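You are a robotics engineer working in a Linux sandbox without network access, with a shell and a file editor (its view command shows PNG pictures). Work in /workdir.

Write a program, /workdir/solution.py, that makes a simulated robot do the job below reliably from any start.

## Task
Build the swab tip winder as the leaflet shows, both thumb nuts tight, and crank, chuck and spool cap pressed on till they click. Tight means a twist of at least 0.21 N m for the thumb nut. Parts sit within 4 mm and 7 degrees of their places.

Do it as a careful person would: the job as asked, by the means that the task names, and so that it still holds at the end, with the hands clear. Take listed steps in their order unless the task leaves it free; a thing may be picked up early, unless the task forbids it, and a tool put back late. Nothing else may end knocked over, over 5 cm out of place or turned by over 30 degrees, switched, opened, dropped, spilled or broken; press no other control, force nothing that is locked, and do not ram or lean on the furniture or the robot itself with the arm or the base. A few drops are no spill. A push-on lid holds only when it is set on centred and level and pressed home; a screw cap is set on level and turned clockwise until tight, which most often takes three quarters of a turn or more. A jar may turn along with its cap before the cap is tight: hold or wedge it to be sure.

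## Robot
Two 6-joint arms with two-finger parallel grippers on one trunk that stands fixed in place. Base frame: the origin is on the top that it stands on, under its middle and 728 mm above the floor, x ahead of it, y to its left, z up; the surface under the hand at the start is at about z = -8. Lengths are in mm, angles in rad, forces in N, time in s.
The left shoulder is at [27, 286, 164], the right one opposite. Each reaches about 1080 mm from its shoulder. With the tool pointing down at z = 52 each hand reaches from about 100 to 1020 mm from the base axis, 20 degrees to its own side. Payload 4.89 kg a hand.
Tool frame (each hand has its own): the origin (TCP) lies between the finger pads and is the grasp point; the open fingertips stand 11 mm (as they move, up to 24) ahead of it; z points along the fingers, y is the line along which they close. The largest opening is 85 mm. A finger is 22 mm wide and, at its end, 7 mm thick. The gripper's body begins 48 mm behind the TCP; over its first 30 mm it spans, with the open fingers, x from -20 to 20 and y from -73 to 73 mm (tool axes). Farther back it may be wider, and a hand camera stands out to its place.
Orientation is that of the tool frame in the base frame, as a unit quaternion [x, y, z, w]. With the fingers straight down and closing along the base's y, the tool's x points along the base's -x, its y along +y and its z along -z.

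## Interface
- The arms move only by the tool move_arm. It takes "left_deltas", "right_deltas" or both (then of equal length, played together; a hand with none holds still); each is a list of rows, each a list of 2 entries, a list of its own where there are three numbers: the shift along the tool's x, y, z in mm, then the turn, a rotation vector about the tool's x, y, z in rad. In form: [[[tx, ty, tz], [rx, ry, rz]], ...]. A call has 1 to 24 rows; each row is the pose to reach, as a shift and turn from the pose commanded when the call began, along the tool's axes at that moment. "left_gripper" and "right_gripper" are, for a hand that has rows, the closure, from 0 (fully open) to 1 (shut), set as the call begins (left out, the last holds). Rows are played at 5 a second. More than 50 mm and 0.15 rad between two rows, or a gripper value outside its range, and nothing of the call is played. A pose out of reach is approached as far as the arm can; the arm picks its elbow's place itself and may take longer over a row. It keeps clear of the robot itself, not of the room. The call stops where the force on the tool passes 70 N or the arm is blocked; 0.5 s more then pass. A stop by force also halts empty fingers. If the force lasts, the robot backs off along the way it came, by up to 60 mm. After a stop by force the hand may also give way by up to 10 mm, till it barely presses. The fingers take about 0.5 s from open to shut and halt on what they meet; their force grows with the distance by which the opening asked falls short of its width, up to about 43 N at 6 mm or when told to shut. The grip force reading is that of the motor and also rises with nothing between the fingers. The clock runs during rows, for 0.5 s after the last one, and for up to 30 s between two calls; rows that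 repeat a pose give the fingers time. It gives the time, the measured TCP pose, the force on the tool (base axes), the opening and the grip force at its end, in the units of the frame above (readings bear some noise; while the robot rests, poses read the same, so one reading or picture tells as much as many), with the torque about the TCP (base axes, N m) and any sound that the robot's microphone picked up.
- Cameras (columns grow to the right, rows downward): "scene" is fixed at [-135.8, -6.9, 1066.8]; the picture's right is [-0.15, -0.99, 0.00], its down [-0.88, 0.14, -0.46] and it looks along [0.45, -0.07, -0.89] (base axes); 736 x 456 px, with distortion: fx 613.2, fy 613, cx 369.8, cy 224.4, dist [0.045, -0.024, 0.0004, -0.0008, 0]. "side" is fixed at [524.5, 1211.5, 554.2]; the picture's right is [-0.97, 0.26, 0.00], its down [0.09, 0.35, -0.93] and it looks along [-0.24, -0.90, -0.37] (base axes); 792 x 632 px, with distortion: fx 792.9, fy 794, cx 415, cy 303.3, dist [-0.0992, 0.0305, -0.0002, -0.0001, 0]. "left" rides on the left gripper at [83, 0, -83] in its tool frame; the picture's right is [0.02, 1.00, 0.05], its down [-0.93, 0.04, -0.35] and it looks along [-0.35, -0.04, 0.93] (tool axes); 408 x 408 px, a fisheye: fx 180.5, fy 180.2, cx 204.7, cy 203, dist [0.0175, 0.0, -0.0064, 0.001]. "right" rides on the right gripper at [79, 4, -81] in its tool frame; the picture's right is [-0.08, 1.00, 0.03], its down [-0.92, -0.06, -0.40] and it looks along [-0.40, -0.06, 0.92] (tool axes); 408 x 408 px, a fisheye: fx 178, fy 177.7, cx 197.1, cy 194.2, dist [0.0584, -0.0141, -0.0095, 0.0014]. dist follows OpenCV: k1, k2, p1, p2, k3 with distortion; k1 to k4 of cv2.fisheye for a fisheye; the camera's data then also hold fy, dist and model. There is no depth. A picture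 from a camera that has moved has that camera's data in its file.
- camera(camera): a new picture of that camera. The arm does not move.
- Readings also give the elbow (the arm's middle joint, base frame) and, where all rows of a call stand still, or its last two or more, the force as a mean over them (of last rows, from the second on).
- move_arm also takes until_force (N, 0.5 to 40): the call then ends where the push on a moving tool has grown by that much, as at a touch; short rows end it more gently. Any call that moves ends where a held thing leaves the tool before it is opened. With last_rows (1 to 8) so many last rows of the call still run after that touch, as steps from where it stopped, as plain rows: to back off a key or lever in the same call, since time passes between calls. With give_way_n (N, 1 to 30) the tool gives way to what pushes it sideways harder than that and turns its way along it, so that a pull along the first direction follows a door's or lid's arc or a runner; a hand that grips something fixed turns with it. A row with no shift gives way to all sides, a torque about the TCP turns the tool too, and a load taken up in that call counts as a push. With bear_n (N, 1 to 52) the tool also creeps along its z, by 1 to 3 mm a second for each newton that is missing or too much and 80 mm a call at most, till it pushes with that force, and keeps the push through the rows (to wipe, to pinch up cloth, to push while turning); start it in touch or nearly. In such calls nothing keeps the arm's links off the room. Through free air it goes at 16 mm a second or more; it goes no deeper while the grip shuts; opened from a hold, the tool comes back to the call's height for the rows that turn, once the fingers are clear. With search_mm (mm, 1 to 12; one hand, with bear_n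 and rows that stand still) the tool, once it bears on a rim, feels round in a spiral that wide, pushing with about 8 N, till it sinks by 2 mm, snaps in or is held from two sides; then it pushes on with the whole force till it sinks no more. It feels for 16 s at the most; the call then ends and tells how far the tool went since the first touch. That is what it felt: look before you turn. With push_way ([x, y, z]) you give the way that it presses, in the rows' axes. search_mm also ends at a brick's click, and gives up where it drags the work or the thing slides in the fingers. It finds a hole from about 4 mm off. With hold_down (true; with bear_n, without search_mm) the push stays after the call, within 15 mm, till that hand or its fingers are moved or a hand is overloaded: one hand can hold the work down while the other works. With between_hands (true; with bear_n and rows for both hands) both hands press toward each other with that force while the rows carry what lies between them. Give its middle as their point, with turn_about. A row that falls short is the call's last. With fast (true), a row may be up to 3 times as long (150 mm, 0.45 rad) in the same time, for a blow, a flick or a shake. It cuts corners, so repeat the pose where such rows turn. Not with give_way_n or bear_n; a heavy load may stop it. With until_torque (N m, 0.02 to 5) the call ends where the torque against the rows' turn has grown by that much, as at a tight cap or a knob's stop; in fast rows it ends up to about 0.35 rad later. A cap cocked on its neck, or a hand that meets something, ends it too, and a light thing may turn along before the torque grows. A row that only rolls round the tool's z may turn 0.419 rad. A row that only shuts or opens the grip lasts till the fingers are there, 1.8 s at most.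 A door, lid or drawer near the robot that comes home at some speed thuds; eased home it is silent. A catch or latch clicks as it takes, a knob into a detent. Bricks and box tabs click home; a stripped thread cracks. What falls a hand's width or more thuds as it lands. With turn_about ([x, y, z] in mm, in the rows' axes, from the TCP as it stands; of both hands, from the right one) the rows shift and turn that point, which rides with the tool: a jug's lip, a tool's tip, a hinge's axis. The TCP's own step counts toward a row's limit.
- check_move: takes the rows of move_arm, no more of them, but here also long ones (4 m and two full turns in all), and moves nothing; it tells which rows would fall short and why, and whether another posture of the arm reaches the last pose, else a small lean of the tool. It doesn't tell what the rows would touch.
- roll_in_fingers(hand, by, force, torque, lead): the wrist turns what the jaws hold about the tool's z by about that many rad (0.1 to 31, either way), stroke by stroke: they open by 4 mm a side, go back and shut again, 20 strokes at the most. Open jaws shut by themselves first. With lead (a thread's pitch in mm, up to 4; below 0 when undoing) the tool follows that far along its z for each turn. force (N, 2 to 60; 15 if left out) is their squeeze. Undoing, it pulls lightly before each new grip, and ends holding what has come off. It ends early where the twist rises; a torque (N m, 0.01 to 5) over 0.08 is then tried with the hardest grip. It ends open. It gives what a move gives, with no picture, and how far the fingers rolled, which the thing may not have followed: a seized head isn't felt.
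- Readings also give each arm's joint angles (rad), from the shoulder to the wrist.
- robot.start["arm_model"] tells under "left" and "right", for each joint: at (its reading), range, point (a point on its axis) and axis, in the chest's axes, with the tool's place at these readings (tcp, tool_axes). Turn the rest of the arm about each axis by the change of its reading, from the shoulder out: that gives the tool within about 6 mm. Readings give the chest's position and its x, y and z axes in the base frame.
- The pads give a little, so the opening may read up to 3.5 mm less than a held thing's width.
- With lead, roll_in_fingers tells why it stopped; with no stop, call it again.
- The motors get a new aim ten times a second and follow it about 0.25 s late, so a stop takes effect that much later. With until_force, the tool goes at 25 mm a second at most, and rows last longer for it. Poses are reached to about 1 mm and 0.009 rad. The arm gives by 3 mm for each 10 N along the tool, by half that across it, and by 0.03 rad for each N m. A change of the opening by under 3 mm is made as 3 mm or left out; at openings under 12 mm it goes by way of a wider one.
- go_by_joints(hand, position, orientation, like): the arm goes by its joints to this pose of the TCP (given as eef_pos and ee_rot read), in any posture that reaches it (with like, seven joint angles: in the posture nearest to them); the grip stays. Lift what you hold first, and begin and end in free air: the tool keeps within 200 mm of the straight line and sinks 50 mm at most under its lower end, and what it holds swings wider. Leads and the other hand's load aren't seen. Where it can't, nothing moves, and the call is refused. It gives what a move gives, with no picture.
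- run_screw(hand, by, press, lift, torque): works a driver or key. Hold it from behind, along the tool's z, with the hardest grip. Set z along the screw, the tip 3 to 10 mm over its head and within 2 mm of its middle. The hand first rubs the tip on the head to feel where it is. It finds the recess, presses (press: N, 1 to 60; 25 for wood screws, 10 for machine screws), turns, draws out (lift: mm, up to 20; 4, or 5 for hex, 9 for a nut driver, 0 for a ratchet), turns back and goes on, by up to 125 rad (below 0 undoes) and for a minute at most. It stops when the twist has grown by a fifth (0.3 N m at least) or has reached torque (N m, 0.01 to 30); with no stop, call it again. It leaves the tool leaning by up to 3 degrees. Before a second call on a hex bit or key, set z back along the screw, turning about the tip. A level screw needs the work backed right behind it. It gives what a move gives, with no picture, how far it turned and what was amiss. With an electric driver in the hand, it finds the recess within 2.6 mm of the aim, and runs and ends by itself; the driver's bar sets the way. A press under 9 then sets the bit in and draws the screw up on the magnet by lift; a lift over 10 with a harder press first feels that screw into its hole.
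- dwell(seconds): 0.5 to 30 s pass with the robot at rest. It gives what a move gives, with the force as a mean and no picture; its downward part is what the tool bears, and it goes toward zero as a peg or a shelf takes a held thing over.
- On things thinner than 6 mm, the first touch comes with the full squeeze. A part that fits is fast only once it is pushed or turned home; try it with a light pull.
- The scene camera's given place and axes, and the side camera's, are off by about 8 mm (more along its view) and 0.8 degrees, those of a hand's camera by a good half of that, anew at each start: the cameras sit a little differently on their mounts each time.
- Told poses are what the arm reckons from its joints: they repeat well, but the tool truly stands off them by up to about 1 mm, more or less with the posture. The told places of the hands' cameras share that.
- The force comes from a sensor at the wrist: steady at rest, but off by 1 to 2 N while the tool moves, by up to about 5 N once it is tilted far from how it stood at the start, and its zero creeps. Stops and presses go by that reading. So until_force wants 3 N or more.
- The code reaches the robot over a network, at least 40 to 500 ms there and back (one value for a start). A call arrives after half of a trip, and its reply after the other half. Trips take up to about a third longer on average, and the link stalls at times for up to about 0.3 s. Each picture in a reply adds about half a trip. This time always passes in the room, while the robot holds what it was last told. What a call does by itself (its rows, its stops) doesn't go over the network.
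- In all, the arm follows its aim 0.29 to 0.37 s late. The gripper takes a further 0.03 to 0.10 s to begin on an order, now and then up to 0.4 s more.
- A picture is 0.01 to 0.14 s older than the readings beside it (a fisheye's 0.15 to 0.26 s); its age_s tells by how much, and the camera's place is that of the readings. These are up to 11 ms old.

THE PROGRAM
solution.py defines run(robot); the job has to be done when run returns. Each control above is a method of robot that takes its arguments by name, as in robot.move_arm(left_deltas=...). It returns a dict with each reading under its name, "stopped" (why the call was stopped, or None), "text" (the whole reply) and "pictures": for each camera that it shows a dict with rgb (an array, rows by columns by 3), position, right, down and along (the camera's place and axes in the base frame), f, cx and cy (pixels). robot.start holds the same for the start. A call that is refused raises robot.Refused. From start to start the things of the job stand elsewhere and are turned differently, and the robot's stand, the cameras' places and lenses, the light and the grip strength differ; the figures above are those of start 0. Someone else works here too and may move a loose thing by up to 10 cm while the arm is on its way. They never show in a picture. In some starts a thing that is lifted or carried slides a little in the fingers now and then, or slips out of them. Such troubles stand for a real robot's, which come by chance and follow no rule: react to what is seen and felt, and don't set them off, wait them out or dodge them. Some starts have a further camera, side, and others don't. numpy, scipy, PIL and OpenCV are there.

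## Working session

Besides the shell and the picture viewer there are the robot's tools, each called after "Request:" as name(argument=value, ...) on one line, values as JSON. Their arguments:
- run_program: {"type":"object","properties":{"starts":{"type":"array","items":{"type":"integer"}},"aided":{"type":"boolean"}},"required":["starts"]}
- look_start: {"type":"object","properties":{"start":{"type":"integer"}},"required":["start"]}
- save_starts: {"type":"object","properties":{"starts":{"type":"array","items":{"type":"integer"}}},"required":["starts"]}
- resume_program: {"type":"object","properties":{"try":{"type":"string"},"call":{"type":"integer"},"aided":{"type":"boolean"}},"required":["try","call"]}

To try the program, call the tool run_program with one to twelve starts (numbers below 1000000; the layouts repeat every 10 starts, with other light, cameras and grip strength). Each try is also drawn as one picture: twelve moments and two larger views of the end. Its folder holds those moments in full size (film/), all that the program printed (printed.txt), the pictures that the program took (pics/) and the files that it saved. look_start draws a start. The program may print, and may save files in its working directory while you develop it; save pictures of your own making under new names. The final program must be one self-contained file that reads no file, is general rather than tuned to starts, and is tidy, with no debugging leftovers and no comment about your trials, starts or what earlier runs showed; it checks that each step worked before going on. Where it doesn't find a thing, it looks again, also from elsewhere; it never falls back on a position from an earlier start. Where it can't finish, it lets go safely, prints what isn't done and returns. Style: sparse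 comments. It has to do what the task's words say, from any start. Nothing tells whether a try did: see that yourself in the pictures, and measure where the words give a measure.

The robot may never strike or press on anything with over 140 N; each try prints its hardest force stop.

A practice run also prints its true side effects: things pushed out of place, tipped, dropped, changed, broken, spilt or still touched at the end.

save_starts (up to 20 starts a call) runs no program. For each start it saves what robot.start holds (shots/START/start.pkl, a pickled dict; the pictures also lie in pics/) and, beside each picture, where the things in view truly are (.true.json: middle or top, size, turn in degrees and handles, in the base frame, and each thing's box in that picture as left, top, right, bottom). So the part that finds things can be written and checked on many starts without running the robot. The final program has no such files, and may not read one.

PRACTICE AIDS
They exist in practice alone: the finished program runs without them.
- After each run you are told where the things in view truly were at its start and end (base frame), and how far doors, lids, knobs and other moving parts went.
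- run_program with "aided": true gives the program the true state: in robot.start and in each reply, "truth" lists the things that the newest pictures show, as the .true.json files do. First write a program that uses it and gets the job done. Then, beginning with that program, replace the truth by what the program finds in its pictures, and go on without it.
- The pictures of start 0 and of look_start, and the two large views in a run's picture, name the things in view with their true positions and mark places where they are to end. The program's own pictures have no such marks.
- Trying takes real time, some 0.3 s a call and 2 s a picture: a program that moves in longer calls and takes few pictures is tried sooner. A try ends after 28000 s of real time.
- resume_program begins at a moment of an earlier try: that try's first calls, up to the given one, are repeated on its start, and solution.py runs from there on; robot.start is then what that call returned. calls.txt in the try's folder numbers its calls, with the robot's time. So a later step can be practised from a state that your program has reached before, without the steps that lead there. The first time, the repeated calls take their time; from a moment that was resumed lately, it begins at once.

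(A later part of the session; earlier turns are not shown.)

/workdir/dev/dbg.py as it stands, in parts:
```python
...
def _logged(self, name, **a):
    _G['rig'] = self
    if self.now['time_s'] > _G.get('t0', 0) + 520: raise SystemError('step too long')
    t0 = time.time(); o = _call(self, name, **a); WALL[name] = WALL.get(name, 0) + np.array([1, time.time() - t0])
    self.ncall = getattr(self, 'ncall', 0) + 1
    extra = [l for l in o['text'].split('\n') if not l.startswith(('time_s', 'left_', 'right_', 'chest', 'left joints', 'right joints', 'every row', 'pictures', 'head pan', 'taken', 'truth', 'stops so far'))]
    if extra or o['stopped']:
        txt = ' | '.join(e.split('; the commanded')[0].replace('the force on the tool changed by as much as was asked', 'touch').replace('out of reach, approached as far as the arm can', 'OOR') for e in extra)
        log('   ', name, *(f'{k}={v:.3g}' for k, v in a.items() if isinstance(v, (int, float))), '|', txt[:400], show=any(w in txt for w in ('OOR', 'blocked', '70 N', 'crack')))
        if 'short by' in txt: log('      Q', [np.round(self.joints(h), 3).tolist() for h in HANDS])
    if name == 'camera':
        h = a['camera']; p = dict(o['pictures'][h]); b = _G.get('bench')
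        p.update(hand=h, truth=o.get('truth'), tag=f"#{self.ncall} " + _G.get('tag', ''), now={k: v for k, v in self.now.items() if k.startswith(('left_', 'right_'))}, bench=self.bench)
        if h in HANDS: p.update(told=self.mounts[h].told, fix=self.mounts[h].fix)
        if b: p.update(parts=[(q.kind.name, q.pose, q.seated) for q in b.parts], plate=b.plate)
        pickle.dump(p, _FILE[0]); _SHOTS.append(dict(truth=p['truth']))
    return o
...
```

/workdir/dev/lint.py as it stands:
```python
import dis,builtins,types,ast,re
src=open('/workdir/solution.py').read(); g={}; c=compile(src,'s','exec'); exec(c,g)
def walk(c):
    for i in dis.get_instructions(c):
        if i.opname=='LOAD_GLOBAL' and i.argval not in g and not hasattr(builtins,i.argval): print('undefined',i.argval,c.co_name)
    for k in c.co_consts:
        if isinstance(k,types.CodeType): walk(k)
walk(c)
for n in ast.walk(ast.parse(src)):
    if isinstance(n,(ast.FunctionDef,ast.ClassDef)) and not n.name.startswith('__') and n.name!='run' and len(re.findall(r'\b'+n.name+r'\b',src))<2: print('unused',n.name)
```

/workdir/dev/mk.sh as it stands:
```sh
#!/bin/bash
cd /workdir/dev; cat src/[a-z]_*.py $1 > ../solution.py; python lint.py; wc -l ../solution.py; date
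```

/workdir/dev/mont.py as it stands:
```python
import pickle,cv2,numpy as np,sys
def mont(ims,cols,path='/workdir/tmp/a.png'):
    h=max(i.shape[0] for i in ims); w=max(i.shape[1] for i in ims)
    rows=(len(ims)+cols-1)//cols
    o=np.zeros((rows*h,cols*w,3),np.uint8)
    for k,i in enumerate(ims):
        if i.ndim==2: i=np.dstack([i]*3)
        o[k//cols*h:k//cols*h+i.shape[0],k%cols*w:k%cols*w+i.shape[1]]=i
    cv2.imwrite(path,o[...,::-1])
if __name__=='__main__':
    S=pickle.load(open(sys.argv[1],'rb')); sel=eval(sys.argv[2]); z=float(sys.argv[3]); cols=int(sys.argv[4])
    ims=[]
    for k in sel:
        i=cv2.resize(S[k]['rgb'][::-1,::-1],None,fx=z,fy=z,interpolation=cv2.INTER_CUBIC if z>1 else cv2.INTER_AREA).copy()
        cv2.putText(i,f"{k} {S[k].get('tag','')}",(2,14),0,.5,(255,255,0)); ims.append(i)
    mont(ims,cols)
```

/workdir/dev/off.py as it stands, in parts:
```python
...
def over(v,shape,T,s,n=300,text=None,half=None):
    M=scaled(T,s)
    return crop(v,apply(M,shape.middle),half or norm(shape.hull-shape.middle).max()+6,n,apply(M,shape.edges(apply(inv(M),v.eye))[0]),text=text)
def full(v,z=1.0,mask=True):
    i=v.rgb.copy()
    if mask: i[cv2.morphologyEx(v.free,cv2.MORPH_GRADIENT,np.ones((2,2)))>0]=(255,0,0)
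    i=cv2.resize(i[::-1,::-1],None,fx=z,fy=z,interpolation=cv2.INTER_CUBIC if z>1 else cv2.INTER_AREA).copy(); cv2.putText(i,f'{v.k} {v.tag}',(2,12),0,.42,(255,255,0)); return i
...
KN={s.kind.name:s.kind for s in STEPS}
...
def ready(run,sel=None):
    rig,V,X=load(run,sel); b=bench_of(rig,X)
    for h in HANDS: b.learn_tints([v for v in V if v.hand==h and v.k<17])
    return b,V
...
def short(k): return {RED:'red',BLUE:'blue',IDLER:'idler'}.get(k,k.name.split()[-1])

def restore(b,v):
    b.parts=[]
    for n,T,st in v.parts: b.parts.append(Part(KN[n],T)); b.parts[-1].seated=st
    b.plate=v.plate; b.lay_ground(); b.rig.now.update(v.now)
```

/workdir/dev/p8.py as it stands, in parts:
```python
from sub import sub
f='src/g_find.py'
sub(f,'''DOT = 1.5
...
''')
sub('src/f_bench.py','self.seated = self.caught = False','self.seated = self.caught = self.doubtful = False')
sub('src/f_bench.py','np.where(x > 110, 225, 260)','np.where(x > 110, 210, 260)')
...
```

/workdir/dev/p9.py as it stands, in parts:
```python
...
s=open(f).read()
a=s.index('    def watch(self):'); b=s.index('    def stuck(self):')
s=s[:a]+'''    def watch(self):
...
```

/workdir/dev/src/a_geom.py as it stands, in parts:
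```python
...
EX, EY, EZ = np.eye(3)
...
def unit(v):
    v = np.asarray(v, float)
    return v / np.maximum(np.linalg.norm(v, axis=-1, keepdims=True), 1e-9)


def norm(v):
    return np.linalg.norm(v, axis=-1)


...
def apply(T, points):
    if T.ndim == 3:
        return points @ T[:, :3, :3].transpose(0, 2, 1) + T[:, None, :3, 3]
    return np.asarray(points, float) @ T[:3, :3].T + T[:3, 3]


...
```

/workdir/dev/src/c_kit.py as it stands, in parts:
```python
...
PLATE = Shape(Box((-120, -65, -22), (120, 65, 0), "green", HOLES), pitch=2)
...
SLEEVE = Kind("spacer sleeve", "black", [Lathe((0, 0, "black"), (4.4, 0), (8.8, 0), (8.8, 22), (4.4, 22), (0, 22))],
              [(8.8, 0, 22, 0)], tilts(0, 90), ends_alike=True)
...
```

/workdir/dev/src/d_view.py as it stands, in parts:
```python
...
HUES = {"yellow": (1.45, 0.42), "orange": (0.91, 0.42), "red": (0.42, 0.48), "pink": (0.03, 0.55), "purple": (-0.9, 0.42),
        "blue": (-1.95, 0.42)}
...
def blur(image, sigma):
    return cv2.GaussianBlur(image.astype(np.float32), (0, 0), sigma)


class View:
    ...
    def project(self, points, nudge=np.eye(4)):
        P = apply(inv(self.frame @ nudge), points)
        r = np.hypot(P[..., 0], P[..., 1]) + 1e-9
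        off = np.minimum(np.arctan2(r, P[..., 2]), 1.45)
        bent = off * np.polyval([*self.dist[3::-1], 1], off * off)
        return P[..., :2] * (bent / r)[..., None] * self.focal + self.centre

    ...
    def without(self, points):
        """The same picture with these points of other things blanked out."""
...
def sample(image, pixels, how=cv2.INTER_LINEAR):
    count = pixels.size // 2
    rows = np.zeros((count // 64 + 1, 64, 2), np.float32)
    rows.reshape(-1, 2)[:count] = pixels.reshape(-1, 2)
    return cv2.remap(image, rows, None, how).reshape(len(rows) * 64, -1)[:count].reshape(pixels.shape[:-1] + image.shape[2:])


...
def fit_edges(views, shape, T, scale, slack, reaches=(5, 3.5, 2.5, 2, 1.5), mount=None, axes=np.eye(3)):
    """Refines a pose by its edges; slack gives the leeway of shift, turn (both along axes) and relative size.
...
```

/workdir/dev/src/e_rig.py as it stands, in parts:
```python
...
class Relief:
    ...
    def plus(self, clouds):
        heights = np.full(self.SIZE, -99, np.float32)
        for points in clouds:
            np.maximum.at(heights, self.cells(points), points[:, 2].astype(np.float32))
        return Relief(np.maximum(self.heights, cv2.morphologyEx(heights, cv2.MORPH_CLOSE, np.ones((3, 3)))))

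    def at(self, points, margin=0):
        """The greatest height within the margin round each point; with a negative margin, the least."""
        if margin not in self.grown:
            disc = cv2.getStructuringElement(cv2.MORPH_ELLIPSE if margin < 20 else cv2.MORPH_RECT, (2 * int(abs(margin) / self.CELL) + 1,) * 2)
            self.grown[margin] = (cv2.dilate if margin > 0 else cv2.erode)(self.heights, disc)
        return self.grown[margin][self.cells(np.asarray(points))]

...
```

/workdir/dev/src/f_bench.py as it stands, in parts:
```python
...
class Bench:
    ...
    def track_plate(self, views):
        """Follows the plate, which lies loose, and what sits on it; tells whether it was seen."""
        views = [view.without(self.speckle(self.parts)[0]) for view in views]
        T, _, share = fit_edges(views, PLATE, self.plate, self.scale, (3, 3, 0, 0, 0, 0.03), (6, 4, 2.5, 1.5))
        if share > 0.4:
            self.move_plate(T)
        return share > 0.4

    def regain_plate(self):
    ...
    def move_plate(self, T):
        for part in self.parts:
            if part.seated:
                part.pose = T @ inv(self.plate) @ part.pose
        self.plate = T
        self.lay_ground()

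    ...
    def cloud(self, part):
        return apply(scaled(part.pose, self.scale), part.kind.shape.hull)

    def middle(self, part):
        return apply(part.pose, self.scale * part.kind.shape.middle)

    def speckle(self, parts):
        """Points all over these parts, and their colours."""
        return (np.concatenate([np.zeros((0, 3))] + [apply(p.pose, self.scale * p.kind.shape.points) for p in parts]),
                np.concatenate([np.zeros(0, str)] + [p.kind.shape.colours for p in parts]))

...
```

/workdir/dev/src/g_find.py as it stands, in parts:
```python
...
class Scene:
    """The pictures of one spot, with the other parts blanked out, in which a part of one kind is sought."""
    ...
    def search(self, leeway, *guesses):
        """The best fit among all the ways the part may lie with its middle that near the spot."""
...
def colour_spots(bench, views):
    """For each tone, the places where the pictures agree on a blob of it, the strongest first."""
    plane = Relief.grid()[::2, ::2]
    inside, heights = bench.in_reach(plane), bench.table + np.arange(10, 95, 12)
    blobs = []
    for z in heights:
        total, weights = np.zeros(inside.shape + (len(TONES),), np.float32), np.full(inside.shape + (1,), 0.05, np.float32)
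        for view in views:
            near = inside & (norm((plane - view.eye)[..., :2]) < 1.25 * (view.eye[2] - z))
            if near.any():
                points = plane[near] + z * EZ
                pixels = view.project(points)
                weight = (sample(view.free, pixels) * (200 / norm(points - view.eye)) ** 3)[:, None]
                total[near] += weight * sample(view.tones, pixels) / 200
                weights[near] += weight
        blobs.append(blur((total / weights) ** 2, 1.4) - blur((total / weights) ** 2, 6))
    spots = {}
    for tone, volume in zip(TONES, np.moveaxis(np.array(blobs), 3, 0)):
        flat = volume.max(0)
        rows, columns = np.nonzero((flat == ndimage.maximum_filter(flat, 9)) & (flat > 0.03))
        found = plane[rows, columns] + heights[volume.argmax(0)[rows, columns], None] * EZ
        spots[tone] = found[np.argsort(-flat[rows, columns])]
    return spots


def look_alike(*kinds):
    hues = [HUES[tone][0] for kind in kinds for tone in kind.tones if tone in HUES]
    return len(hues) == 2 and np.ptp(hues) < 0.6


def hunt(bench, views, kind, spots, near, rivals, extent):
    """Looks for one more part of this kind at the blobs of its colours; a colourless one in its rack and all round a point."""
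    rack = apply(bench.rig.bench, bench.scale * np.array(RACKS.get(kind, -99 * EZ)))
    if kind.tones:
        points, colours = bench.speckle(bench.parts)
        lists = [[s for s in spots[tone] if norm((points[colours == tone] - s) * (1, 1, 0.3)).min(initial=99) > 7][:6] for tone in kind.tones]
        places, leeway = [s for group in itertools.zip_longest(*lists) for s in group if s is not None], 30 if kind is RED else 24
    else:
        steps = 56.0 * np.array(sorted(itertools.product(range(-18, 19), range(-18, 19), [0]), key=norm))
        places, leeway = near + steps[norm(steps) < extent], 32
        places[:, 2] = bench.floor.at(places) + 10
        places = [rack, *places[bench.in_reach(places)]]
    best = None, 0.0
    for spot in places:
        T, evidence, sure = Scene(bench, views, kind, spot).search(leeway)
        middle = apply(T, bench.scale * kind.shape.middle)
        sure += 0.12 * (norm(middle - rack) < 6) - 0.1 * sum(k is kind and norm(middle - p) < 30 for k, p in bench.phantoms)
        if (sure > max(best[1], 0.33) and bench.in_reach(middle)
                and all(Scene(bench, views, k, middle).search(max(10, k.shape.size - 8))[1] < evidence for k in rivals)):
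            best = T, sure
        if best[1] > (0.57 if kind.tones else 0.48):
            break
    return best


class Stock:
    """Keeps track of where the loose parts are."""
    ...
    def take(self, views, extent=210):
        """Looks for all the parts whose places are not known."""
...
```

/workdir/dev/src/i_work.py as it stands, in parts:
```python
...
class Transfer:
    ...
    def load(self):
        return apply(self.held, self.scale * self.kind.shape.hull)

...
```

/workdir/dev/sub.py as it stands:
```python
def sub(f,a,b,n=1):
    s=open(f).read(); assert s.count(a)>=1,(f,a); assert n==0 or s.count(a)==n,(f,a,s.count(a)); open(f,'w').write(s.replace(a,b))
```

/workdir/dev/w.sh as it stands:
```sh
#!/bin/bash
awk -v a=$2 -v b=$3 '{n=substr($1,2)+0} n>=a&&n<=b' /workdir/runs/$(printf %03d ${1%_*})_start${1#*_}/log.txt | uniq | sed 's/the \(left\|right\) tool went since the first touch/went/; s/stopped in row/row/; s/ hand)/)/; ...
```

```bash
cd /workdir; ls runs | tr '\n' ' '; ls tmp | grep -v watch_ | tr '\n' ' '; ls pics | head; grep -l -i leaflet dev/*.py; sed -n 1,30p dev/e2.py | cut -c1-200
```

```text
002_start8 003_start2 004_start2 005_start0 006_start8 007_start7 008_start1 008_start7 008_start8 008_start9 009_start2 009_start4 010_start2 010_start4 011_start22 012_start0 012_start10 012_start12 012_start13 012_start15 012_start16 012_start3 012_start4 012_start5 012_start6 013_start0 013_start2 013_start4 014_start0 015_start0 015_start1 015_start2 015_start3 015_start4 015_start5 015_start8 015_start9 016_start0 016_start1 016_start2 016_start25 016_start29 016_start3 016_start6 016_start7 017_start31 018_start0 018_start1 018_start2 018_start25 018_start29 018_start3 018_start6 019_start34 019_start36 019_start37 019_start38 019_start40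 019_start43 019_start45 019_start46 020_start6 a.png b.png o0.txt o1.txt sc0.png sc1.png sc2.png tab.py w3.pkl dev/t8.py
def run(robot):
    b=Bot(robot)
    T={}
    for t in robot.start['truth']: T.setdefault(t['name'],[]).append(np.array(t['centre']))
    cam={}
    for h in('left','right'):
        p,R=b.pose(h); cam[h]=R.T@(robot.start['pictures'][h]['position']-p)
    def look(h,tg,dist,yaw,el,pitch,tag,up=True):
        R=down(yaw,pitch)
        c=np.array(tg)+dist*np.array([-np.cos(yaw)*np.cos(el),-np.sin(yaw)*np.cos(el),np.sin(el)])
        p=c-R@cam[h]
        if up:
            p0,R0=b.pose(h)
            if p0[2]<150: b.go(h,[p0[0],p0[1],160])
            b.go(h,[p[0],p[1],max(160,p[2])],R)
        b.go(h,p,R,hold=2); b.shot(h,tag)
    b.go('left',[400,420,330])
    b.go('right',[400,-300,330])
    Y=np.radians(14); f=np.array([np.cos(Y),np.sin(Y),0]); l=np.array([-f[1],f[0],0]); B=np.array([260,-50,20.])
    c=np.array([657,-334,123.]); yaw=np.radians(16)
    for yw in (Y,Y+.8,Y+1.6,Y-.6):
        look('right',B,170,yw,1.3,0,'base')
    for u in (-70,0,70):
        look('right',B+l*u,100,Y+.3,1.2,.6,'base')
        look('right',B+l*u,120,Y+.9,.8,.7,'base')
    for n,yws in (('hand crank',(0.6,1.5,2.2)),('cotton spool',(0.3,)),('guide post',(0,1.2)),('thumb nut',(0.3,)),('wetting cup',(0.5,)),('orange spool cap',(0,))):
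        for yw in yws:
            look('right',T[n][0],85 if n!='guide post' else 100,yw,1.1 if n!='guide post' else .6,.7,n)
    b.go('right',[330,-400,300]); b.go('right',[330,-520,380],down(0,0))
    b.go('left',[400,200,250])
```

```bash
cd /workdir; cat > tmp/l.py <<'E'
import json,glob,cv2,numpy as np
ims=[]
for i in range(20):
    best=None
    for f in glob.glob(f'shots/{i}/pics/*.true.json'):
        for t in json.load(open(f))['things']:
            if t['name']=='tip winder leaflet':
                l,tp,r,b=t['box']; a=(r-l)*(b-tp)
                if 'scene' in f: best=(f,t['box'])
    if best:
        im=cv2.imread(best[0].replace('.true.json','.png')); l,t,r,b=map(int,best[1])
        ims.append(cv2.resize(im[max(0,t):b,max(0,l):r],(330,260),interpolation=cv2.INTER_CUBIC))
ims+=[0*ims[0]]*(-len(ims)%4)
cv2.imwrite('tmp/a.png',np.vstack([np.hstack(ims[i:i+4]) for i in range(0,len(ims),4)][:4]))
E
python tmp/l.py; ls start0 start0/pics; ls runs/002_start8 runs/002_start8/pics | head -30
```

```text
start0:
pics

start0/pics:
000_left.json
000_left.png
000_right.json
000_right.png
000_scene.json
000_scene.png
000_side.json
000_side.png
runs/002_start8:
pics

runs/002_start8/pics:
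000_left.json
000_left.png
000_right.json
000_right.png
000_scene.json
000_scene.png
000_side.json
000_side.pngTraceback (most recent call last):
  File "/workdir/tmp/l.py", line 8, in <module>
    l,tp,r,b=t['box']; a=(r-l)*(b-tp)
             ~^^^^^^^
KeyError: 'box'
```

View /workdir/tmp/a.png

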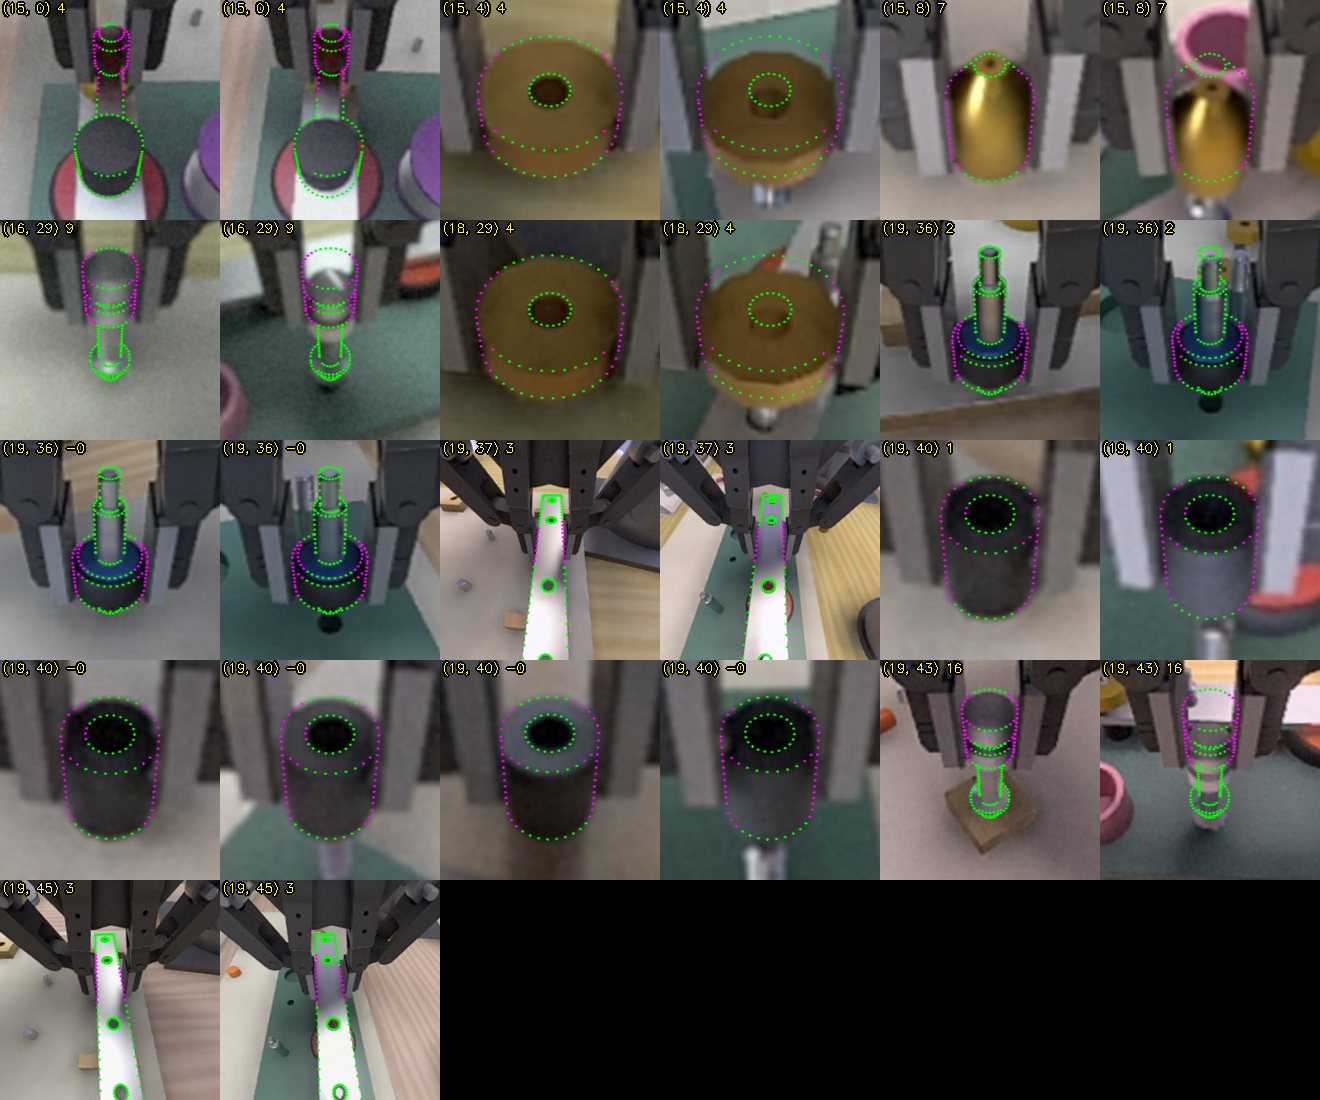

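```bash
cd /workdir/dev; export OMP_NUM_THREADS=1 OPENBLAS_NUM_THREADS=1; cat > l1.py <<'E'
from off import *
ims=[]
for run in [(18,0),(18,1),(18,2),(18,3),(19,34),(19,45),(19,36),(19,37),(19,38),(18,29),(19,40),(19,43)]:
    rig,V,X=load(run,lambda k,s:k<34)
    t=next(t for v in V for t in v.truth if t['name']=='tip winder leaflet'); c=np.array(t['centre'])
    if run==(18,0): print(t)
    n=-rig.bench[:3,1]; u=rig.bench[:3,0]; up=unit(EZ*np.cos(.44)-n*np.sin(.44))
    a,b=np.meshgrid(np.linspace(-200,200,440),np.linspace(150,-150,330)); P=c+a[...,None]*u+b[...,None]*up
    v=max(V,key=lambda v:sample(v.free,v.project(P[::20,::20])).mean()**3/norm(v.eye-c))
    ims.append(sample(v.rgb,v.project(P),cv2.INTER_CUBIC))
cv2.imwrite('../tmp/a.png',np.vstack([np.hstack(ims[i:i+3]) for i in range(0,12,3)])[...,::-1])
E
python l1.py
```

```text
{'name': 'tip winder leaflet', 'centre': [492.0, -374.0, 124.0], 'size': [420.0, 193.0, 265.0], 'yaw': -96.0, 'tilt': 0, 'foot_top_z': [-8.0, 257.0]}
```

View /workdir/tmp/a.png

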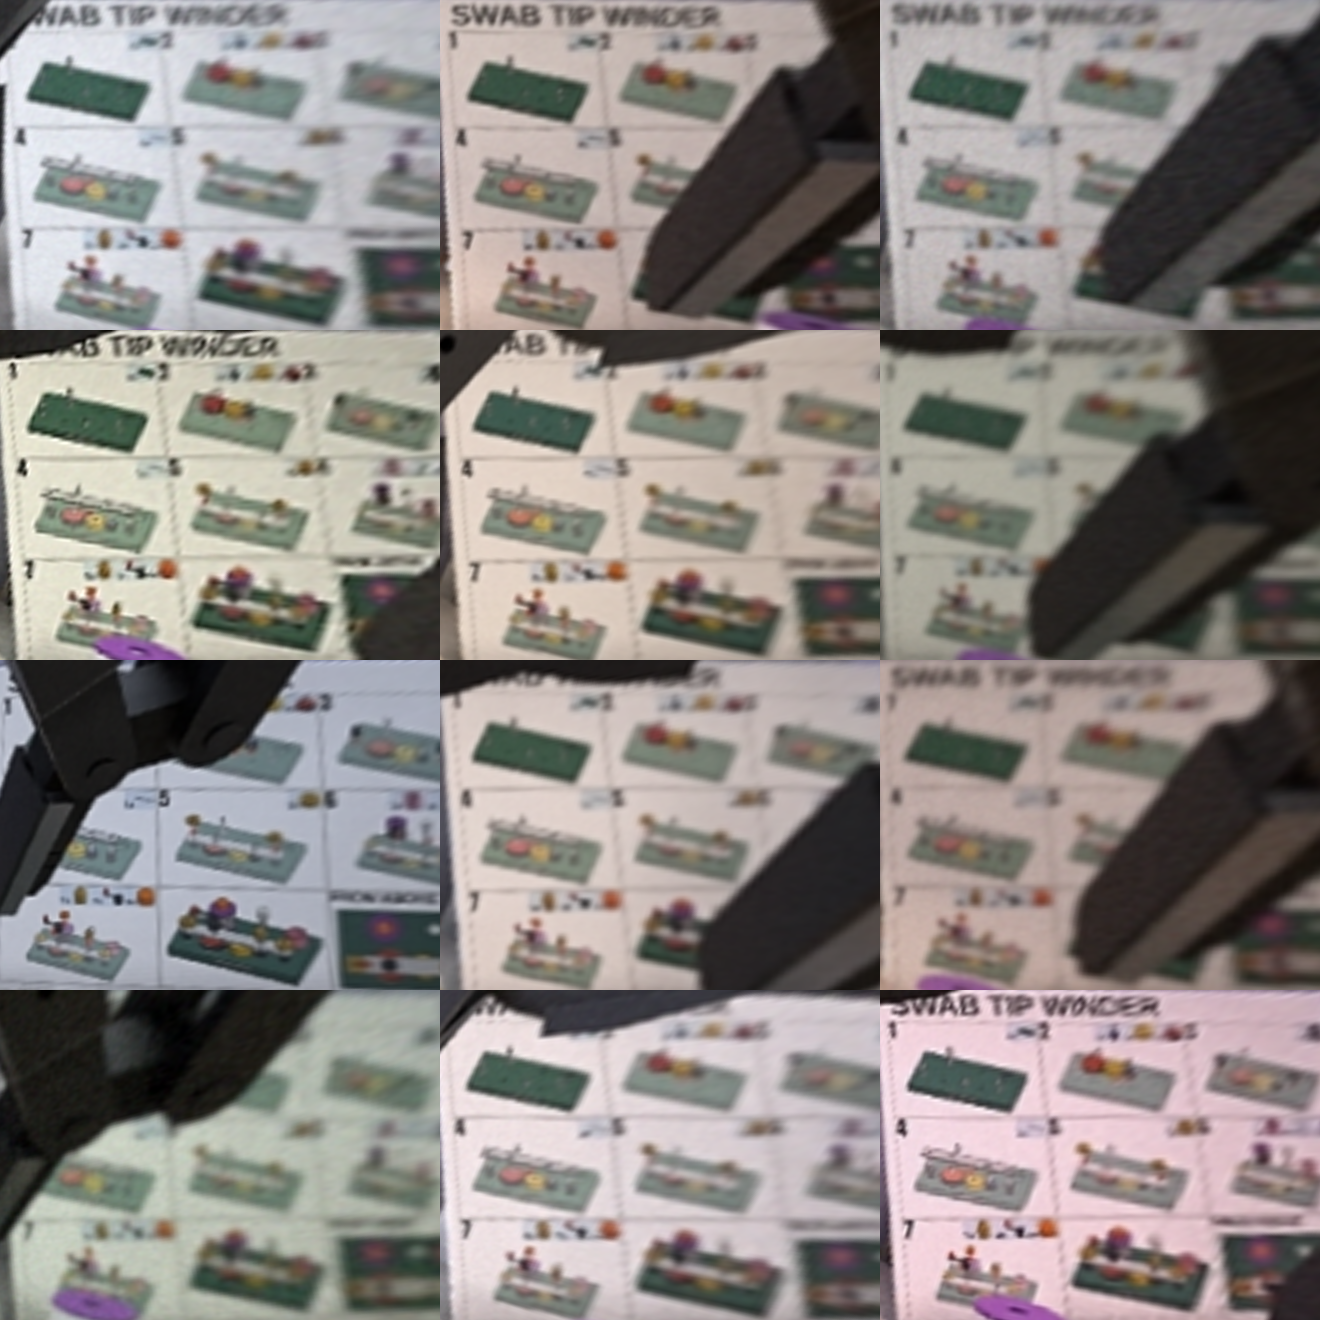

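```bash
cd /workdir/dev; export OMP_NUM_THREADS=1 OPENBLAS_NUM_THREADS=1; ./w.sh 19_38 100 245 150 | head -40; cat > q1.py <<'E'
import re,glob,numpy as np
for f in sorted(glob.glob('../runs/01[89]*/log.txt')):
    o=[]
    for l in open(f):
        m=re.search(r'(#\d+) .* plate (\w+) \[(.*?)\] (\S+) (\S+)',l)
        if m:
            d=np.array(m[3].split(),float)
            if np.hypot(*d)>2.4 or abs(float(m[4]))>1 or m[2]=='False': o.append(f"{m[1]} {d} {m[4]} {m[5]}")
    print(f[8:-8],'; '.join(o))
E
python q1.py
```

```text
#111 t=115 survey 13
#111 t=115 hunt spool at [ 395.4 -190.8 28.8] tilt 0 TRUE d=[ 0.6 -0.2 -0.8] tilt 0 [shot 29] 0.80
#111 t=115 hunt cup at [ 134.7 -271.1 15.4] tilt 0 TRUE d=[ 0.3 0.1 -1.4] tilt 0 [shot 29] 0.70
#111 t=115 hunt idler at [238.3 140.7 15.5] tilt 0 TRUE d=[-0.3 -0.7 0.5] tilt 0 [shot 29] 0.73
#111 t=115 hunt red at [ 94. 125.6 27. ] tilt 60 TRUE d=[-0. -0.6 0. ] tilt 57 [shot 29] 0.68
#111 t=115 hunt blue at [ 354.3 -471.2 7.7] tilt 90 TRUE d=[-250.3 669.2 30.3] tilt 0 [shot 29] 0.52
#111 t=115 hunt crank at [145.1 303.3 40.5] tilt 109 TRUE d=[ 219.9 -776.3 -35.5] tilt 91 [shot 29] 0.40
#111 t=115 hunt cap at [ 313.8 -317.3 15.6] tilt 0 TRUE d=[ 0.2 -0.7 -0.6] tilt 0 [shot 29] 0.81
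#111 t=115 hunt nut at [ 451.9 -398.4 14.9] tilt 0 TRUE d=[0.1 0.4 0.1] tilt 0 [shot 29] 0.84
#111 t=115 hunt nut at [ 155.2 -330.9 7.8] tilt 31 TRUE d=[-1.2 -1.1 -2.8] tilt 22 [shot 29] 0.75
#111 t=115 hunt chuck at [ 261.4 -376.3 17.1] tilt 90 TRUE d=[ 0.6 -0.7 -0.1] tilt 90 [shot 29] 0.79
#111 t=115 hunt bar at [221.4 282.1 22.9] tilt 0 TRUE d=[-0.4 -0.1 0.1] tilt 0 [shot 29] 0.71
#111 t=115 hunt post at [ 311.5 -373.2 47.1] tilt 0 TRUE d=[ 0.5 -0.8 -0.1] tilt 0 [shot 29] 0.74
#111 t=115 hunt sleeve at [173.2 336.6 6.5] tilt 0 TRUE d=[ 0.8 -0.6 0.5] tilt 0 [shot 29] 0.43
#111 t=115 hunt sleeve NONE 0.00
#111 t=115 == small blue wheel
#131 t=179 LOSE blue [221.6 -54.8 29.5] blue inspect
#131 t=179 inspect 0 0.35 blue at [ 354.3 -471.2 7.7] tilt 90 TRUE d=[-250.3 669.2 30.3] tilt 0 [shot 33]
#143 t=190 hunt blue at [102.6 199. 38. ] tilt 0 TRUE d=[ 1.4 -1. 0. ] tilt 0 [shot 37] 0.51
#143 t=190 hunt sleeve at [ 132.5 -296.1 43.3] tilt 90 TRUE d=[-27.5 594.1 -24.3] tilt 0 [shot 37] 0.51
#153 t=206 inspect 2 0.64 blue at [102.7 197.8 37. ] tilt 0 TRUE d=[1.3 0.2 1. ] tilt 0 [shot 39]
#153 t=206 LOSE crank [145.1 303.3 40.5] blue check_round
#162 t=215 hunt crank NONE 0.00
#162 t=215 plan right slant 0 w 26 final room [38. 47.]
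#170 t=236 pick [62] held [-1. 0.1 0. ] [ 0. -0. 0.] w -0.3 blue at [101.5 197. 37.2] tilt 0 TRUE d=[ 2.5 -0. 0.8] tilt 0 [shot 44]
#178 t=249 plate True [-0.1 -0.5] 0.09 0.92
#178 t=249 watch True [63, 68, 47, 58, 42, 34, 29] held [-0.4 0. 0.5] [ 0. 0. -0.] w -0.3 blue at [203.3 -97.6 72.5] tilt 0 TRUE d=[0.7 1.6 0.5] tilt 
#180 t=252 until_force=5 | row 4 (right): touch
#181 t=254 until_force=5 | row 4 (right): touch
#182 t=257 bear_n=10 search_mm=3 | went: [-0.5, -0.7, -10.1] | row 3 (right): sank
#182 t=257 press 10 3 [-0.3 -0.9 0.1] F [0.6 0.3 1. ]
#182 t=257 sink [-0.3 -0.9 0.1] F [0.6 0.3 1. ]
#182 t=257 let_go [-0.3 -0.9 0.1] F [0.6 0.3 1. ]
#193 t=272 plate True [-0.2 0.6] -0.10 0.74
#193 t=272 confirm True 0.63 [0.2 0.4 0. ] blue at [202.5 -96.8 48. ] tilt 0 TRUE d=[ 0.5 -0.2 1. ] tilt 0 [shot 47]
#193 t=272 == yellow idler wheel
#203 t=290 inspect 2 0.67 idler at [238.5 140.2 15.1] tilt 0 TRUE d=[-0.5 -0.2 0.9] tilt 0 [shot 49]
#203 t=290 plan left slant 0 w 42 final room [47. 47.7]
#209 t=298 pick [58] held [-0.5 0.2 -0. ] [ 0. -0. 0.] w -0.2 idler at [237.7 139.6 15. ] tilt 0 TRUE d=[0.3 0.4 1. ] tilt 0 [shot 51]
#213 t=304 plate True [ 0.8 -0.2] -0.15 0.90
018_start0 #391 [ 0.2 -3.2] 0.04 0.73; #424 [-1.4  2.4] 0.59 0.78
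018_start1 
018_start2 #450 [-0.8 -2.3] 0.08 0.71; #632 [ 1.1 -4.1] 0.34 0.63; #656 [-0.6  5.2] -0.23 0.88
018_start25 #247 [-1.7 -2.2] -0.26 0.85; #807 [-3.  -1.1] 0.45 0.87
018_start29 #462 [ 1.1 -2.4] 0.16 0.84
018_start3 
018_start6 
019_start34 #636 [ 0.5 -2.8] 0.28 0.88; #656 [-1.2 -2.1] -0.09 0.68; #678 [0.5 5.1] -0.09 0.89
019_start36 
019_start37 
019_start38 #641 [-2.1 -1.3] -0.80 0.76
019_start40 #410 [1.2 2.5] -0.11 0.91
019_start43 
019_start45 
019_start46 
```

```bash
cd /workdir/dev; export OMP_NUM_THREADS=1 OPENBLAS_NUM_THREADS=1; cat > q2.py <<'E'
from off import *
for run in [(18,0),(18,2),(18,25),(18,29),(19,34),(19,38),(19,40),(19,37)]:
    b,V=ready(run,lambda k,s:k<17 or s['tag'].endswith(('watch','confirm')))
    tb=lambda v:next((np.array(t['centre'][:2]+[t['yaw']]) for t in v.truth if t['name']=='winder base'),np.full(3,np.nan))
    t0=next(tb(v) for v in V if not np.isnan(tb(v)[0])); P0=b.rig.bench
    G=[list(g) for _,g in itertools.groupby([v for v in V if v.k>=17],key=lambda v:(v.tag,v.k if 'watch' in v.tag else 0))]
    rows=[]; cur=P0
    for g in G:
        restore(b,g[0]); old=b.plate
        vs=[v.without(b.speckle(b.parts)[0]) for v in g]
        A,_,sa=fit_edges(vs,PLATE,old,b.scale,(3,3,0,0,0,.03),(6,4,2.5,1.5))
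        B,_,sb=fit_edges(vs,PLATE,cur,b.scale,(.6,.6,0,0,0,.006),(2.5,2,1.5))
        C,_,sc=fit_edges(vs,PLATE,cur,b.scale,(3,3,0,0,0,.03),(6,4,2.5,1.5))
        cur=C if sc>sb+.08 else B
        t=tb(g[0])-t0
        rows.append([*t,*((A-P0)[:2,3]-t[:2]),*((cur-P0)[:2,3]-t[:2]),sa,sb,sc])
        if max(norm(np.array(rows[-1][3:5])),norm(np.array(rows[-1][5:7])))>2.8: print('  ',g[0].tag,np.array(rows[-1]))
    R=np.array(rows); print(run,'true max',np.nanmax(np.abs(R[:,:3]),0),'old',np.nanmax(norm(R[:,3:5])).round(1),np.nanmean(norm(R[:,3:5])).round(2),'new',np.nanmax(norm(R[:,5:7])).round(1),np.nanmean(norm(R[:,5:7])).round(2),(R[:,9]>R[:,8]+.08).sum(),np.isnan(R[:,0]).sum())
E
python q2.py
```

```text
   #700 crank confirm [-2.    0.    0.   -0.03 -3.76  0.45 -0.18  0.78  0.74  0.78]
(18, 0) true max [2. 1. 0.] old 3.8 1.0 new 2.2 0.85 1 0
   #487 spool confirm [-1.   -1.   -1.    0.71 -3.6   0.75 -3.59  0.59  0.45  0.59]
   #627 crank confirm [-1.   -1.   -1.    0.5  -4.04  0.52 -4.04  0.74  0.64  0.75]
(18, 2) true max [1. 1. 1.] old 4.1 0.9 new 4.1 0.81 5 0
   #807 cap watch [-1.    1.    0.   -3.12 -0.97 -3.13 -0.96  0.87  0.61  0.86]
(18, 25) true max [1. 1. 0.] old 3.3 0.92 new 3.3 0.76 4 0
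(18, 29) true max [1. 0. 0.] old 2.7 0.93 new 2.0 0.67 2 0
   #481 spool confirm [-2.    0.    1.   -0.73 -3.7   0.01 -0.48  0.7   0.7   0.69]
   #653 crank confirm [-2.    0.    1.   -0.59 -4.45 -0.55 -4.46  0.79  0.67  0.8 ]
   #689 cap confirm [-2.    0.    1.    2.81 -0.4  -0.16  0.24  0.73  0.74  0.72]
(19, 34) true max [2. 1. 1.] old 4.5 1.07 new 4.5 0.74 4 0
   #754 spool confirm [-2.    0.   -1.   -1.22 -2.69  0.09 -0.67  0.48  0.79  0.48]
   #961 cap confirm [-2.    0.   -1.    3.71  0.39  3.71  0.41  0.78  0.59  0.77]
(19, 38) true max [2. 1. 1.] old 3.7 0.91 new 3.7 0.77 1 0
   #487 post confirm [-1.    0.    0.    0.3   3.46  0.33  3.58  0.66  0.43  0.66]
   #518 spool confirm [-1.    0.    0.   -1.47 -3.68 -1.46 -3.66  0.78  0.7   0.78]
   #666 crank confirm [-1.    0.    0.   -1.31 -3.97 -1.29 -3.99  0.79  0.71  0.8 ]
(19, 40) true max [1. 1. 0.] old 4.2 1.3 new 4.2 1.26 8 0
(19, 37) true max [1. 1. 1.] old 2.5 0.58 new 1.4 0.42 0 0
```

```bash
cd /workdir/dev; export OMP_NUM_THREADS=1 OPENBLAS_NUM_THREADS=1; sed -i 's/(.6,.6,0,0,0,.006),(2.5,2,1.5))/(.25,.25,0,0,0,.003),(5,3.5,2.5,1.5))/; s/cur=C if sc>sb+.08 else B/cur=C if sc>sb+.3 else B/' q2.py; python q2.py | grep -v '^  '
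```

```text
(18, 0) true max [2. 1. 0.] old 3.8 1.0 new 1.6 0.92 14 0
(18, 2) true max [1. 1. 1.] old 4.1 0.9 new 1.1 0.45 11 0
(18, 25) true max [1. 1. 0.] old 3.3 0.92 new 1.8 0.64 19 0
(18, 29) true max [1. 0. 0.] old 2.7 0.93 new 1.8 0.53 11 0
(19, 34) true max [2. 1. 1.] old 4.5 1.07 new 4.5 0.65 14 0
(19, 38) true max [2. 1. 1.] old 3.7 0.91 new 1.5 0.45 12 0
(19, 40) true max [1. 1. 0.] old 4.2 1.3 new 3.5 1.12 17 0
(19, 37) true max [1. 1. 1.] old 2.5 0.58 new 0.9 0.34 4 0
```

```bash
cd /workdir/dev; export OMP_NUM_THREADS=1 OPENBLAS_NUM_THREADS=1; python - <<'E'
from sub import sub
sub('src/f_bench.py','''        T, _, share = fit_edges(views, PLATE, self.plate, self.scale, (3, 3, 0, 0, 0, 0.03), (6, 4, 2.5, 1.5))
        if share > 0.4:
            self.move_plate(T)
        return share > 0.4
''','''        for leeway in (0.25, 3):
            T, _, share = fit_edges(views, PLATE, self.plate, self.scale, (leeway, leeway, 0, 0, 0, leeway / 90), (5.5, 3.5, 2.5, 1.5))
            if share > 0.4:
                self.move_plate(T)
                return True
        return False
''')
sub('src/g_find.py','''def look_alike(*kinds):
    hues = [HUES[tone][0] for kind in kinds for tone in kind.tones if tone in HUES]
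    return len(hues) == 2 and np.ptp(hues) < 0.6
''','''def look_alike(*kinds):
    hues = [HUES[tone][0] for kind in kinds for tone in kind.tones if tone in HUES]
    return len(hues) == 2 and (np.ptp(hues) < 0.6 or all("black" in kind.tones for kind in kinds))
''')
E
cat > g22.py <<'E'
from off import *
import os
for a in sys.argv[1:]:
    run=tuple(map(int,a.split('_')))
    b,V=ready(run,lambda k,s:k<34 and s['tag'].split()[1:] in (['calibrate'],['survey'])); t0=time.time()
    T={(t['name'],tuple(t['centre'])):t for v in V for t in v.truth if t['name'] in KN}
    st=Stock(b); st.take(V); o=[]
    for p in b.parts:
        e,t=min(((norm(b.middle(p)-t['centre']),t) for t in T.values() if t['name']==p.kind.name),key=lambda x:x[0],default=(99,None))
        if e>4: o.append(f"{short(p.kind)} {e:.0f}")
    print(run,f'{time.time()-t0:.0f}s',o,'lost',[short(p.kind) for p in st.lost],flush=True)
E
python g22.py 19_38 19_34 19_36 19_37 19_40 19_43 19_45 19_46 18_0 18_1 18_2 18_3 18_6 18_25 18_29 17_31 15_8 15_9 15_5 15_4 16_7
```

```text
(19, 38) 26s [] lost ['sleeve']
(19, 34) 20s [] lost []
(19, 36) 22s [] lost []
(19, 37) 20s [] lost []
(19, 40) 22s [] lost []
(19, 43) 21s [] lost []
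(19, 45) 18s [] lost []
(19, 46) 21s [] lost []
(18, 0) 16s [] lost []
(18, 1) 18s [] lost []
(18, 2) 17s [] lost []
(18, 3) 21s [] lost []
(18, 6) 20s [] lost []
(18, 25) 22s [] lost []
(18, 29) 18s [] lost []
(17, 31) 19s [] lost []
(15, 8) 23s [] lost []
(15, 9) 24s [] lost []
(15, 5) 28s [] lost []
(15, 4) 20s [] lost []
(16, 7) 18s [] lost []
```

```bash
cd /workdir/dev; export OMP_NUM_THREADS=1 OPENBLAS_NUM_THREADS=1; cat > g23.py <<'E'
from off import *
b,V=ready((19,38),lambda k,s:k<30)
st=Stock(b); st.take(V); sp=colour_spots(b,V); print(sp['black'][:14].tolist())
c=np.array([105,298,19.]); sc=Scene(b,V,SLEEVE,c); T,e,s=sc.search(14); print(e,s,apply(T,SLEEVE.shape.middle))
ims=[over(v,SLEEVE.shape,T,b.scale,260,str(v.k),60) for v in sc.views]
cv2.imwrite('../tmp/a.png',np.hstack(ims)[...,::-1])
E
python g23.py; ./w.sh 19_38 335 400 150 | grep -E "hunt|inspect|survey"
```

```text
[[346.0, -480.0, 5.189328972484212], [122.0, 292.0, 89.18932897248422], [198.0, 360.0, 89.18932897248422], [170.0, 336.0, 17.189328972484212], [118.0, 116.0, 29.189328972484212], [34.0, 312.0, 29.189328972484212], [194.0, 400.0, 77.18932897248422], [66.0, -24.0, 77.18932897248422], [66.0, 24.0, 89.18932897248422], [-86.0, 72.0, 65.18932897248422], [38.0, -288.0, 89.18932897248422], [-78.0, 20.0, 77.18932897248422], [326.0, 512.0, 41.18932897248421], [318.0, 484.0, 77.18932897248422]]
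236.07895303904706 0.6268070865152796 [104.25 298.54  19.09]
#349 t=529 LOSE sleeve [221.6 -54.8 29.5] sleeve inspect
#349 t=529 inspect 0 0.01 sleeve at [ 132.5 -296.1 43.3] tilt 90 TRUE d=[ 52.5 330.1 -3.3] tilt 0 [shot 78]
#367 t=549 hunt crank at [ 131.4 -283.1 43.2] tilt 90 TRUE d=[ 233.6 -189.9 -38.2] tilt 91 [shot 82] 0.47
#367 t=549 hunt sleeve at [142.5 242.9 34.4] tilt 78 TRUE d=[-37.5 55.1 -15.4] tilt 0 [shot 82] 0.40
#375 t=563 LOSE sleeve [221.6 -54.8 29.5] sleeve inspect
#375 t=563 inspect 0 0.06 sleeve at [142.5 242.9 34.4] tilt 78 TRUE d=[-37.5 55.1 -15.4] tilt 0 [shot 84]
```

View /workdir/tmp/a.png

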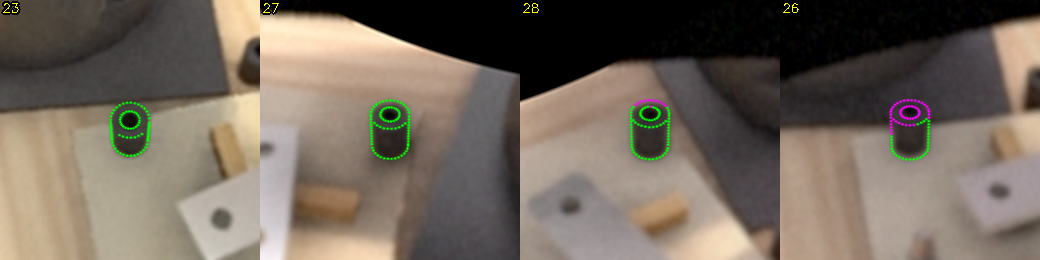

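```bash
cd /workdir/dev; export OMP_NUM_THREADS=1 OPENBLAS_NUM_THREADS=1; python - <<'E'
from sub import sub
f='src/g_find.py'
sub(f,'''    blobs = []
    for z in heights:''','''    ceiling, blobs = bench.ground.plus([bench.cloud(p) for p in bench.parts if p.seated]).at(plane, 20) + 38, []
    for z in heights:''')
sub(f,'''        blobs.append(blur((total / weights) ** 2, 1.4) - blur((total / weights) ** 2, 6))''','''        agreement = (total / weights) ** 2
        blobs.append((blur(agreement, 1.4) - blur(agreement, 6)) * (z < ceiling)[..., None])''')
sub(f,'> 7][:6] for tone','> 7][:8] for tone')
E
python g22.py 19_38 19_34 19_36 19_37 19_40 19_43 19_45 19_46 18_0 18_1 18_2 18_3 18_6 18_25 18_29 17_31 15_8 15_9 15_5 15_4 16_7 | tr '\n' ';'; sed -i 's/+ 520: raise/+ 1000: raise/' dbg.py; ./mk.sh dbg.py
```

```text
(19, 38) 31s [] lost [];(19, 34) 20s [] lost [];(19, 36) 29s [] lost [];(19, 37) 19s [] lost [];(19, 40) 26s [] lost [];(19, 43) 21s [] lost [];(19, 45) 21s [] lost [];(19, 46) 25s [] lost [];(18, 0) 19s [] lost [];(18, 1) 19s [] lost [];(18, 2) 17s [] lost [];(18, 3) 20s [] lost [];(18, 6) 25s [] lost [];(18, 25) 21s [] lost [];(18, 29) 21s [] lost [];(17, 31) 21s [] lost [];(15, 8) 23s [] lost [];(15, 9) 28s [] lost [];(15, 5) 30s [] lost [];(15, 4) 18s [] lost [];(16, 7) 20s [] lost [];1898 ../solution.py
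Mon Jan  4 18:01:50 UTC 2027
```

```bash
cd /workdir/dev; grep -h -E "roll_in|tighten" ../runs/019_start3[47]/log.txt | cut -c1-330; grep -h "heard" ../runs/019_start3[47]/log.txt | cut -c1-220
```

```text
#353 t=566     roll_in_fingers by=25 force=20 torque=0.3 lead=1.19 | fingers rolled: 17.104 | strokes: 6
#354 t=626     roll_in_fingers by=25 force=20 torque=0.3 lead=1.19 | fingers rolled: 15.708 | strokes: 6
#355 t=683     roll_in_fingers by=25 force=20 torque=0.3 lead=1.19 | fingers rolled: 10.734 | strokes: 6 | stopped: the twist at the wrist rose to the torque asked for
#356 t=684   tighten [-1.6  1.1 27.6] F [-0.4  0.6 -0.8]
#381 t=779     roll_in_fingers by=25 force=20 torque=0.3 lead=1.19 | fingers rolled: 20.071 | strokes: 7
#382 t=839     roll_in_fingers by=25 force=20 torque=0.3 lead=1.19 | fingers rolled: 15.708 | strokes: 6
#383 t=883     roll_in_fingers by=25 force=20 torque=0.3 lead=1.19 | fingers rolled: 6.702 | strokes: 5 | stopped: the twist at the wrist rose to the torque asked for
#384 t=884   tighten [-1.  -0.5 26.6] F [ 0.2  0.7 -1.4]
#415 t=735     roll_in_fingers by=25 force=20 torque=0.3 lead=1.21 | fingers rolled: 16.406 | strokes: 6
#416 t=798     roll_in_fingers by=25 force=20 torque=0.3 lead=1.21 | fingers rolled: 15.708 | strokes: 6
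#417 t=855     roll_in_fingers by=25 force=20 torque=0.3 lead=1.21 | fingers rolled: 11.135 | strokes: 6 | stopped: the twist at the wrist rose to the torque asked for
#418 t=856   tighten [-0.2  1.5 27. ] F [-0.4 -0.6  0.7]
#481 t=1016     roll_in_fingers by=25 force=20 torque=0.3 lead=1.21 | fingers rolled: 17.802 | strokes: 7
#482 t=1079     roll_in_fingers by=25 force=20 torque=0.3 lead=1.21 | fingers rolled: 15.708 | strokes: 6
#483 t=1134     roll_in_fingers by=25 force=20 torque=0.3 lead=1.21 | fingers rolled: 9.791 | strokes: 6 | stopped: the twist at the wrist rose to the torque asked for
#484 t=1135   tighten [-1.1 -0.2 27.5] F [ 0.1 -0.2 -0.1]
#537 t=1108     move_arm bear_n=10 search_mm=3 | the left tool went since the first touch: [-0.5, 0.3, -8.2] | heard: snap | stopped in row 3 (left hand): it sank and bears again, or is held from two sides
#648 t=1292     move_arm bear_n=32 | heard: snap
#681 t=1337     move_arm bear_n=20 | heard: snap
#743 t=1575     move_arm bear_n=10 search_mm=3 | the right tool went since the first touch: [-0.3, -0.1, -8.6] | heard: snap | stopped in row 3 (right hand): it sank and bears again, or is held from two sides
#954 t=1957     move_arm bear_n=32 | heard: snap
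#988 t=2017     move_arm bear_n=20 | heard: snap
```

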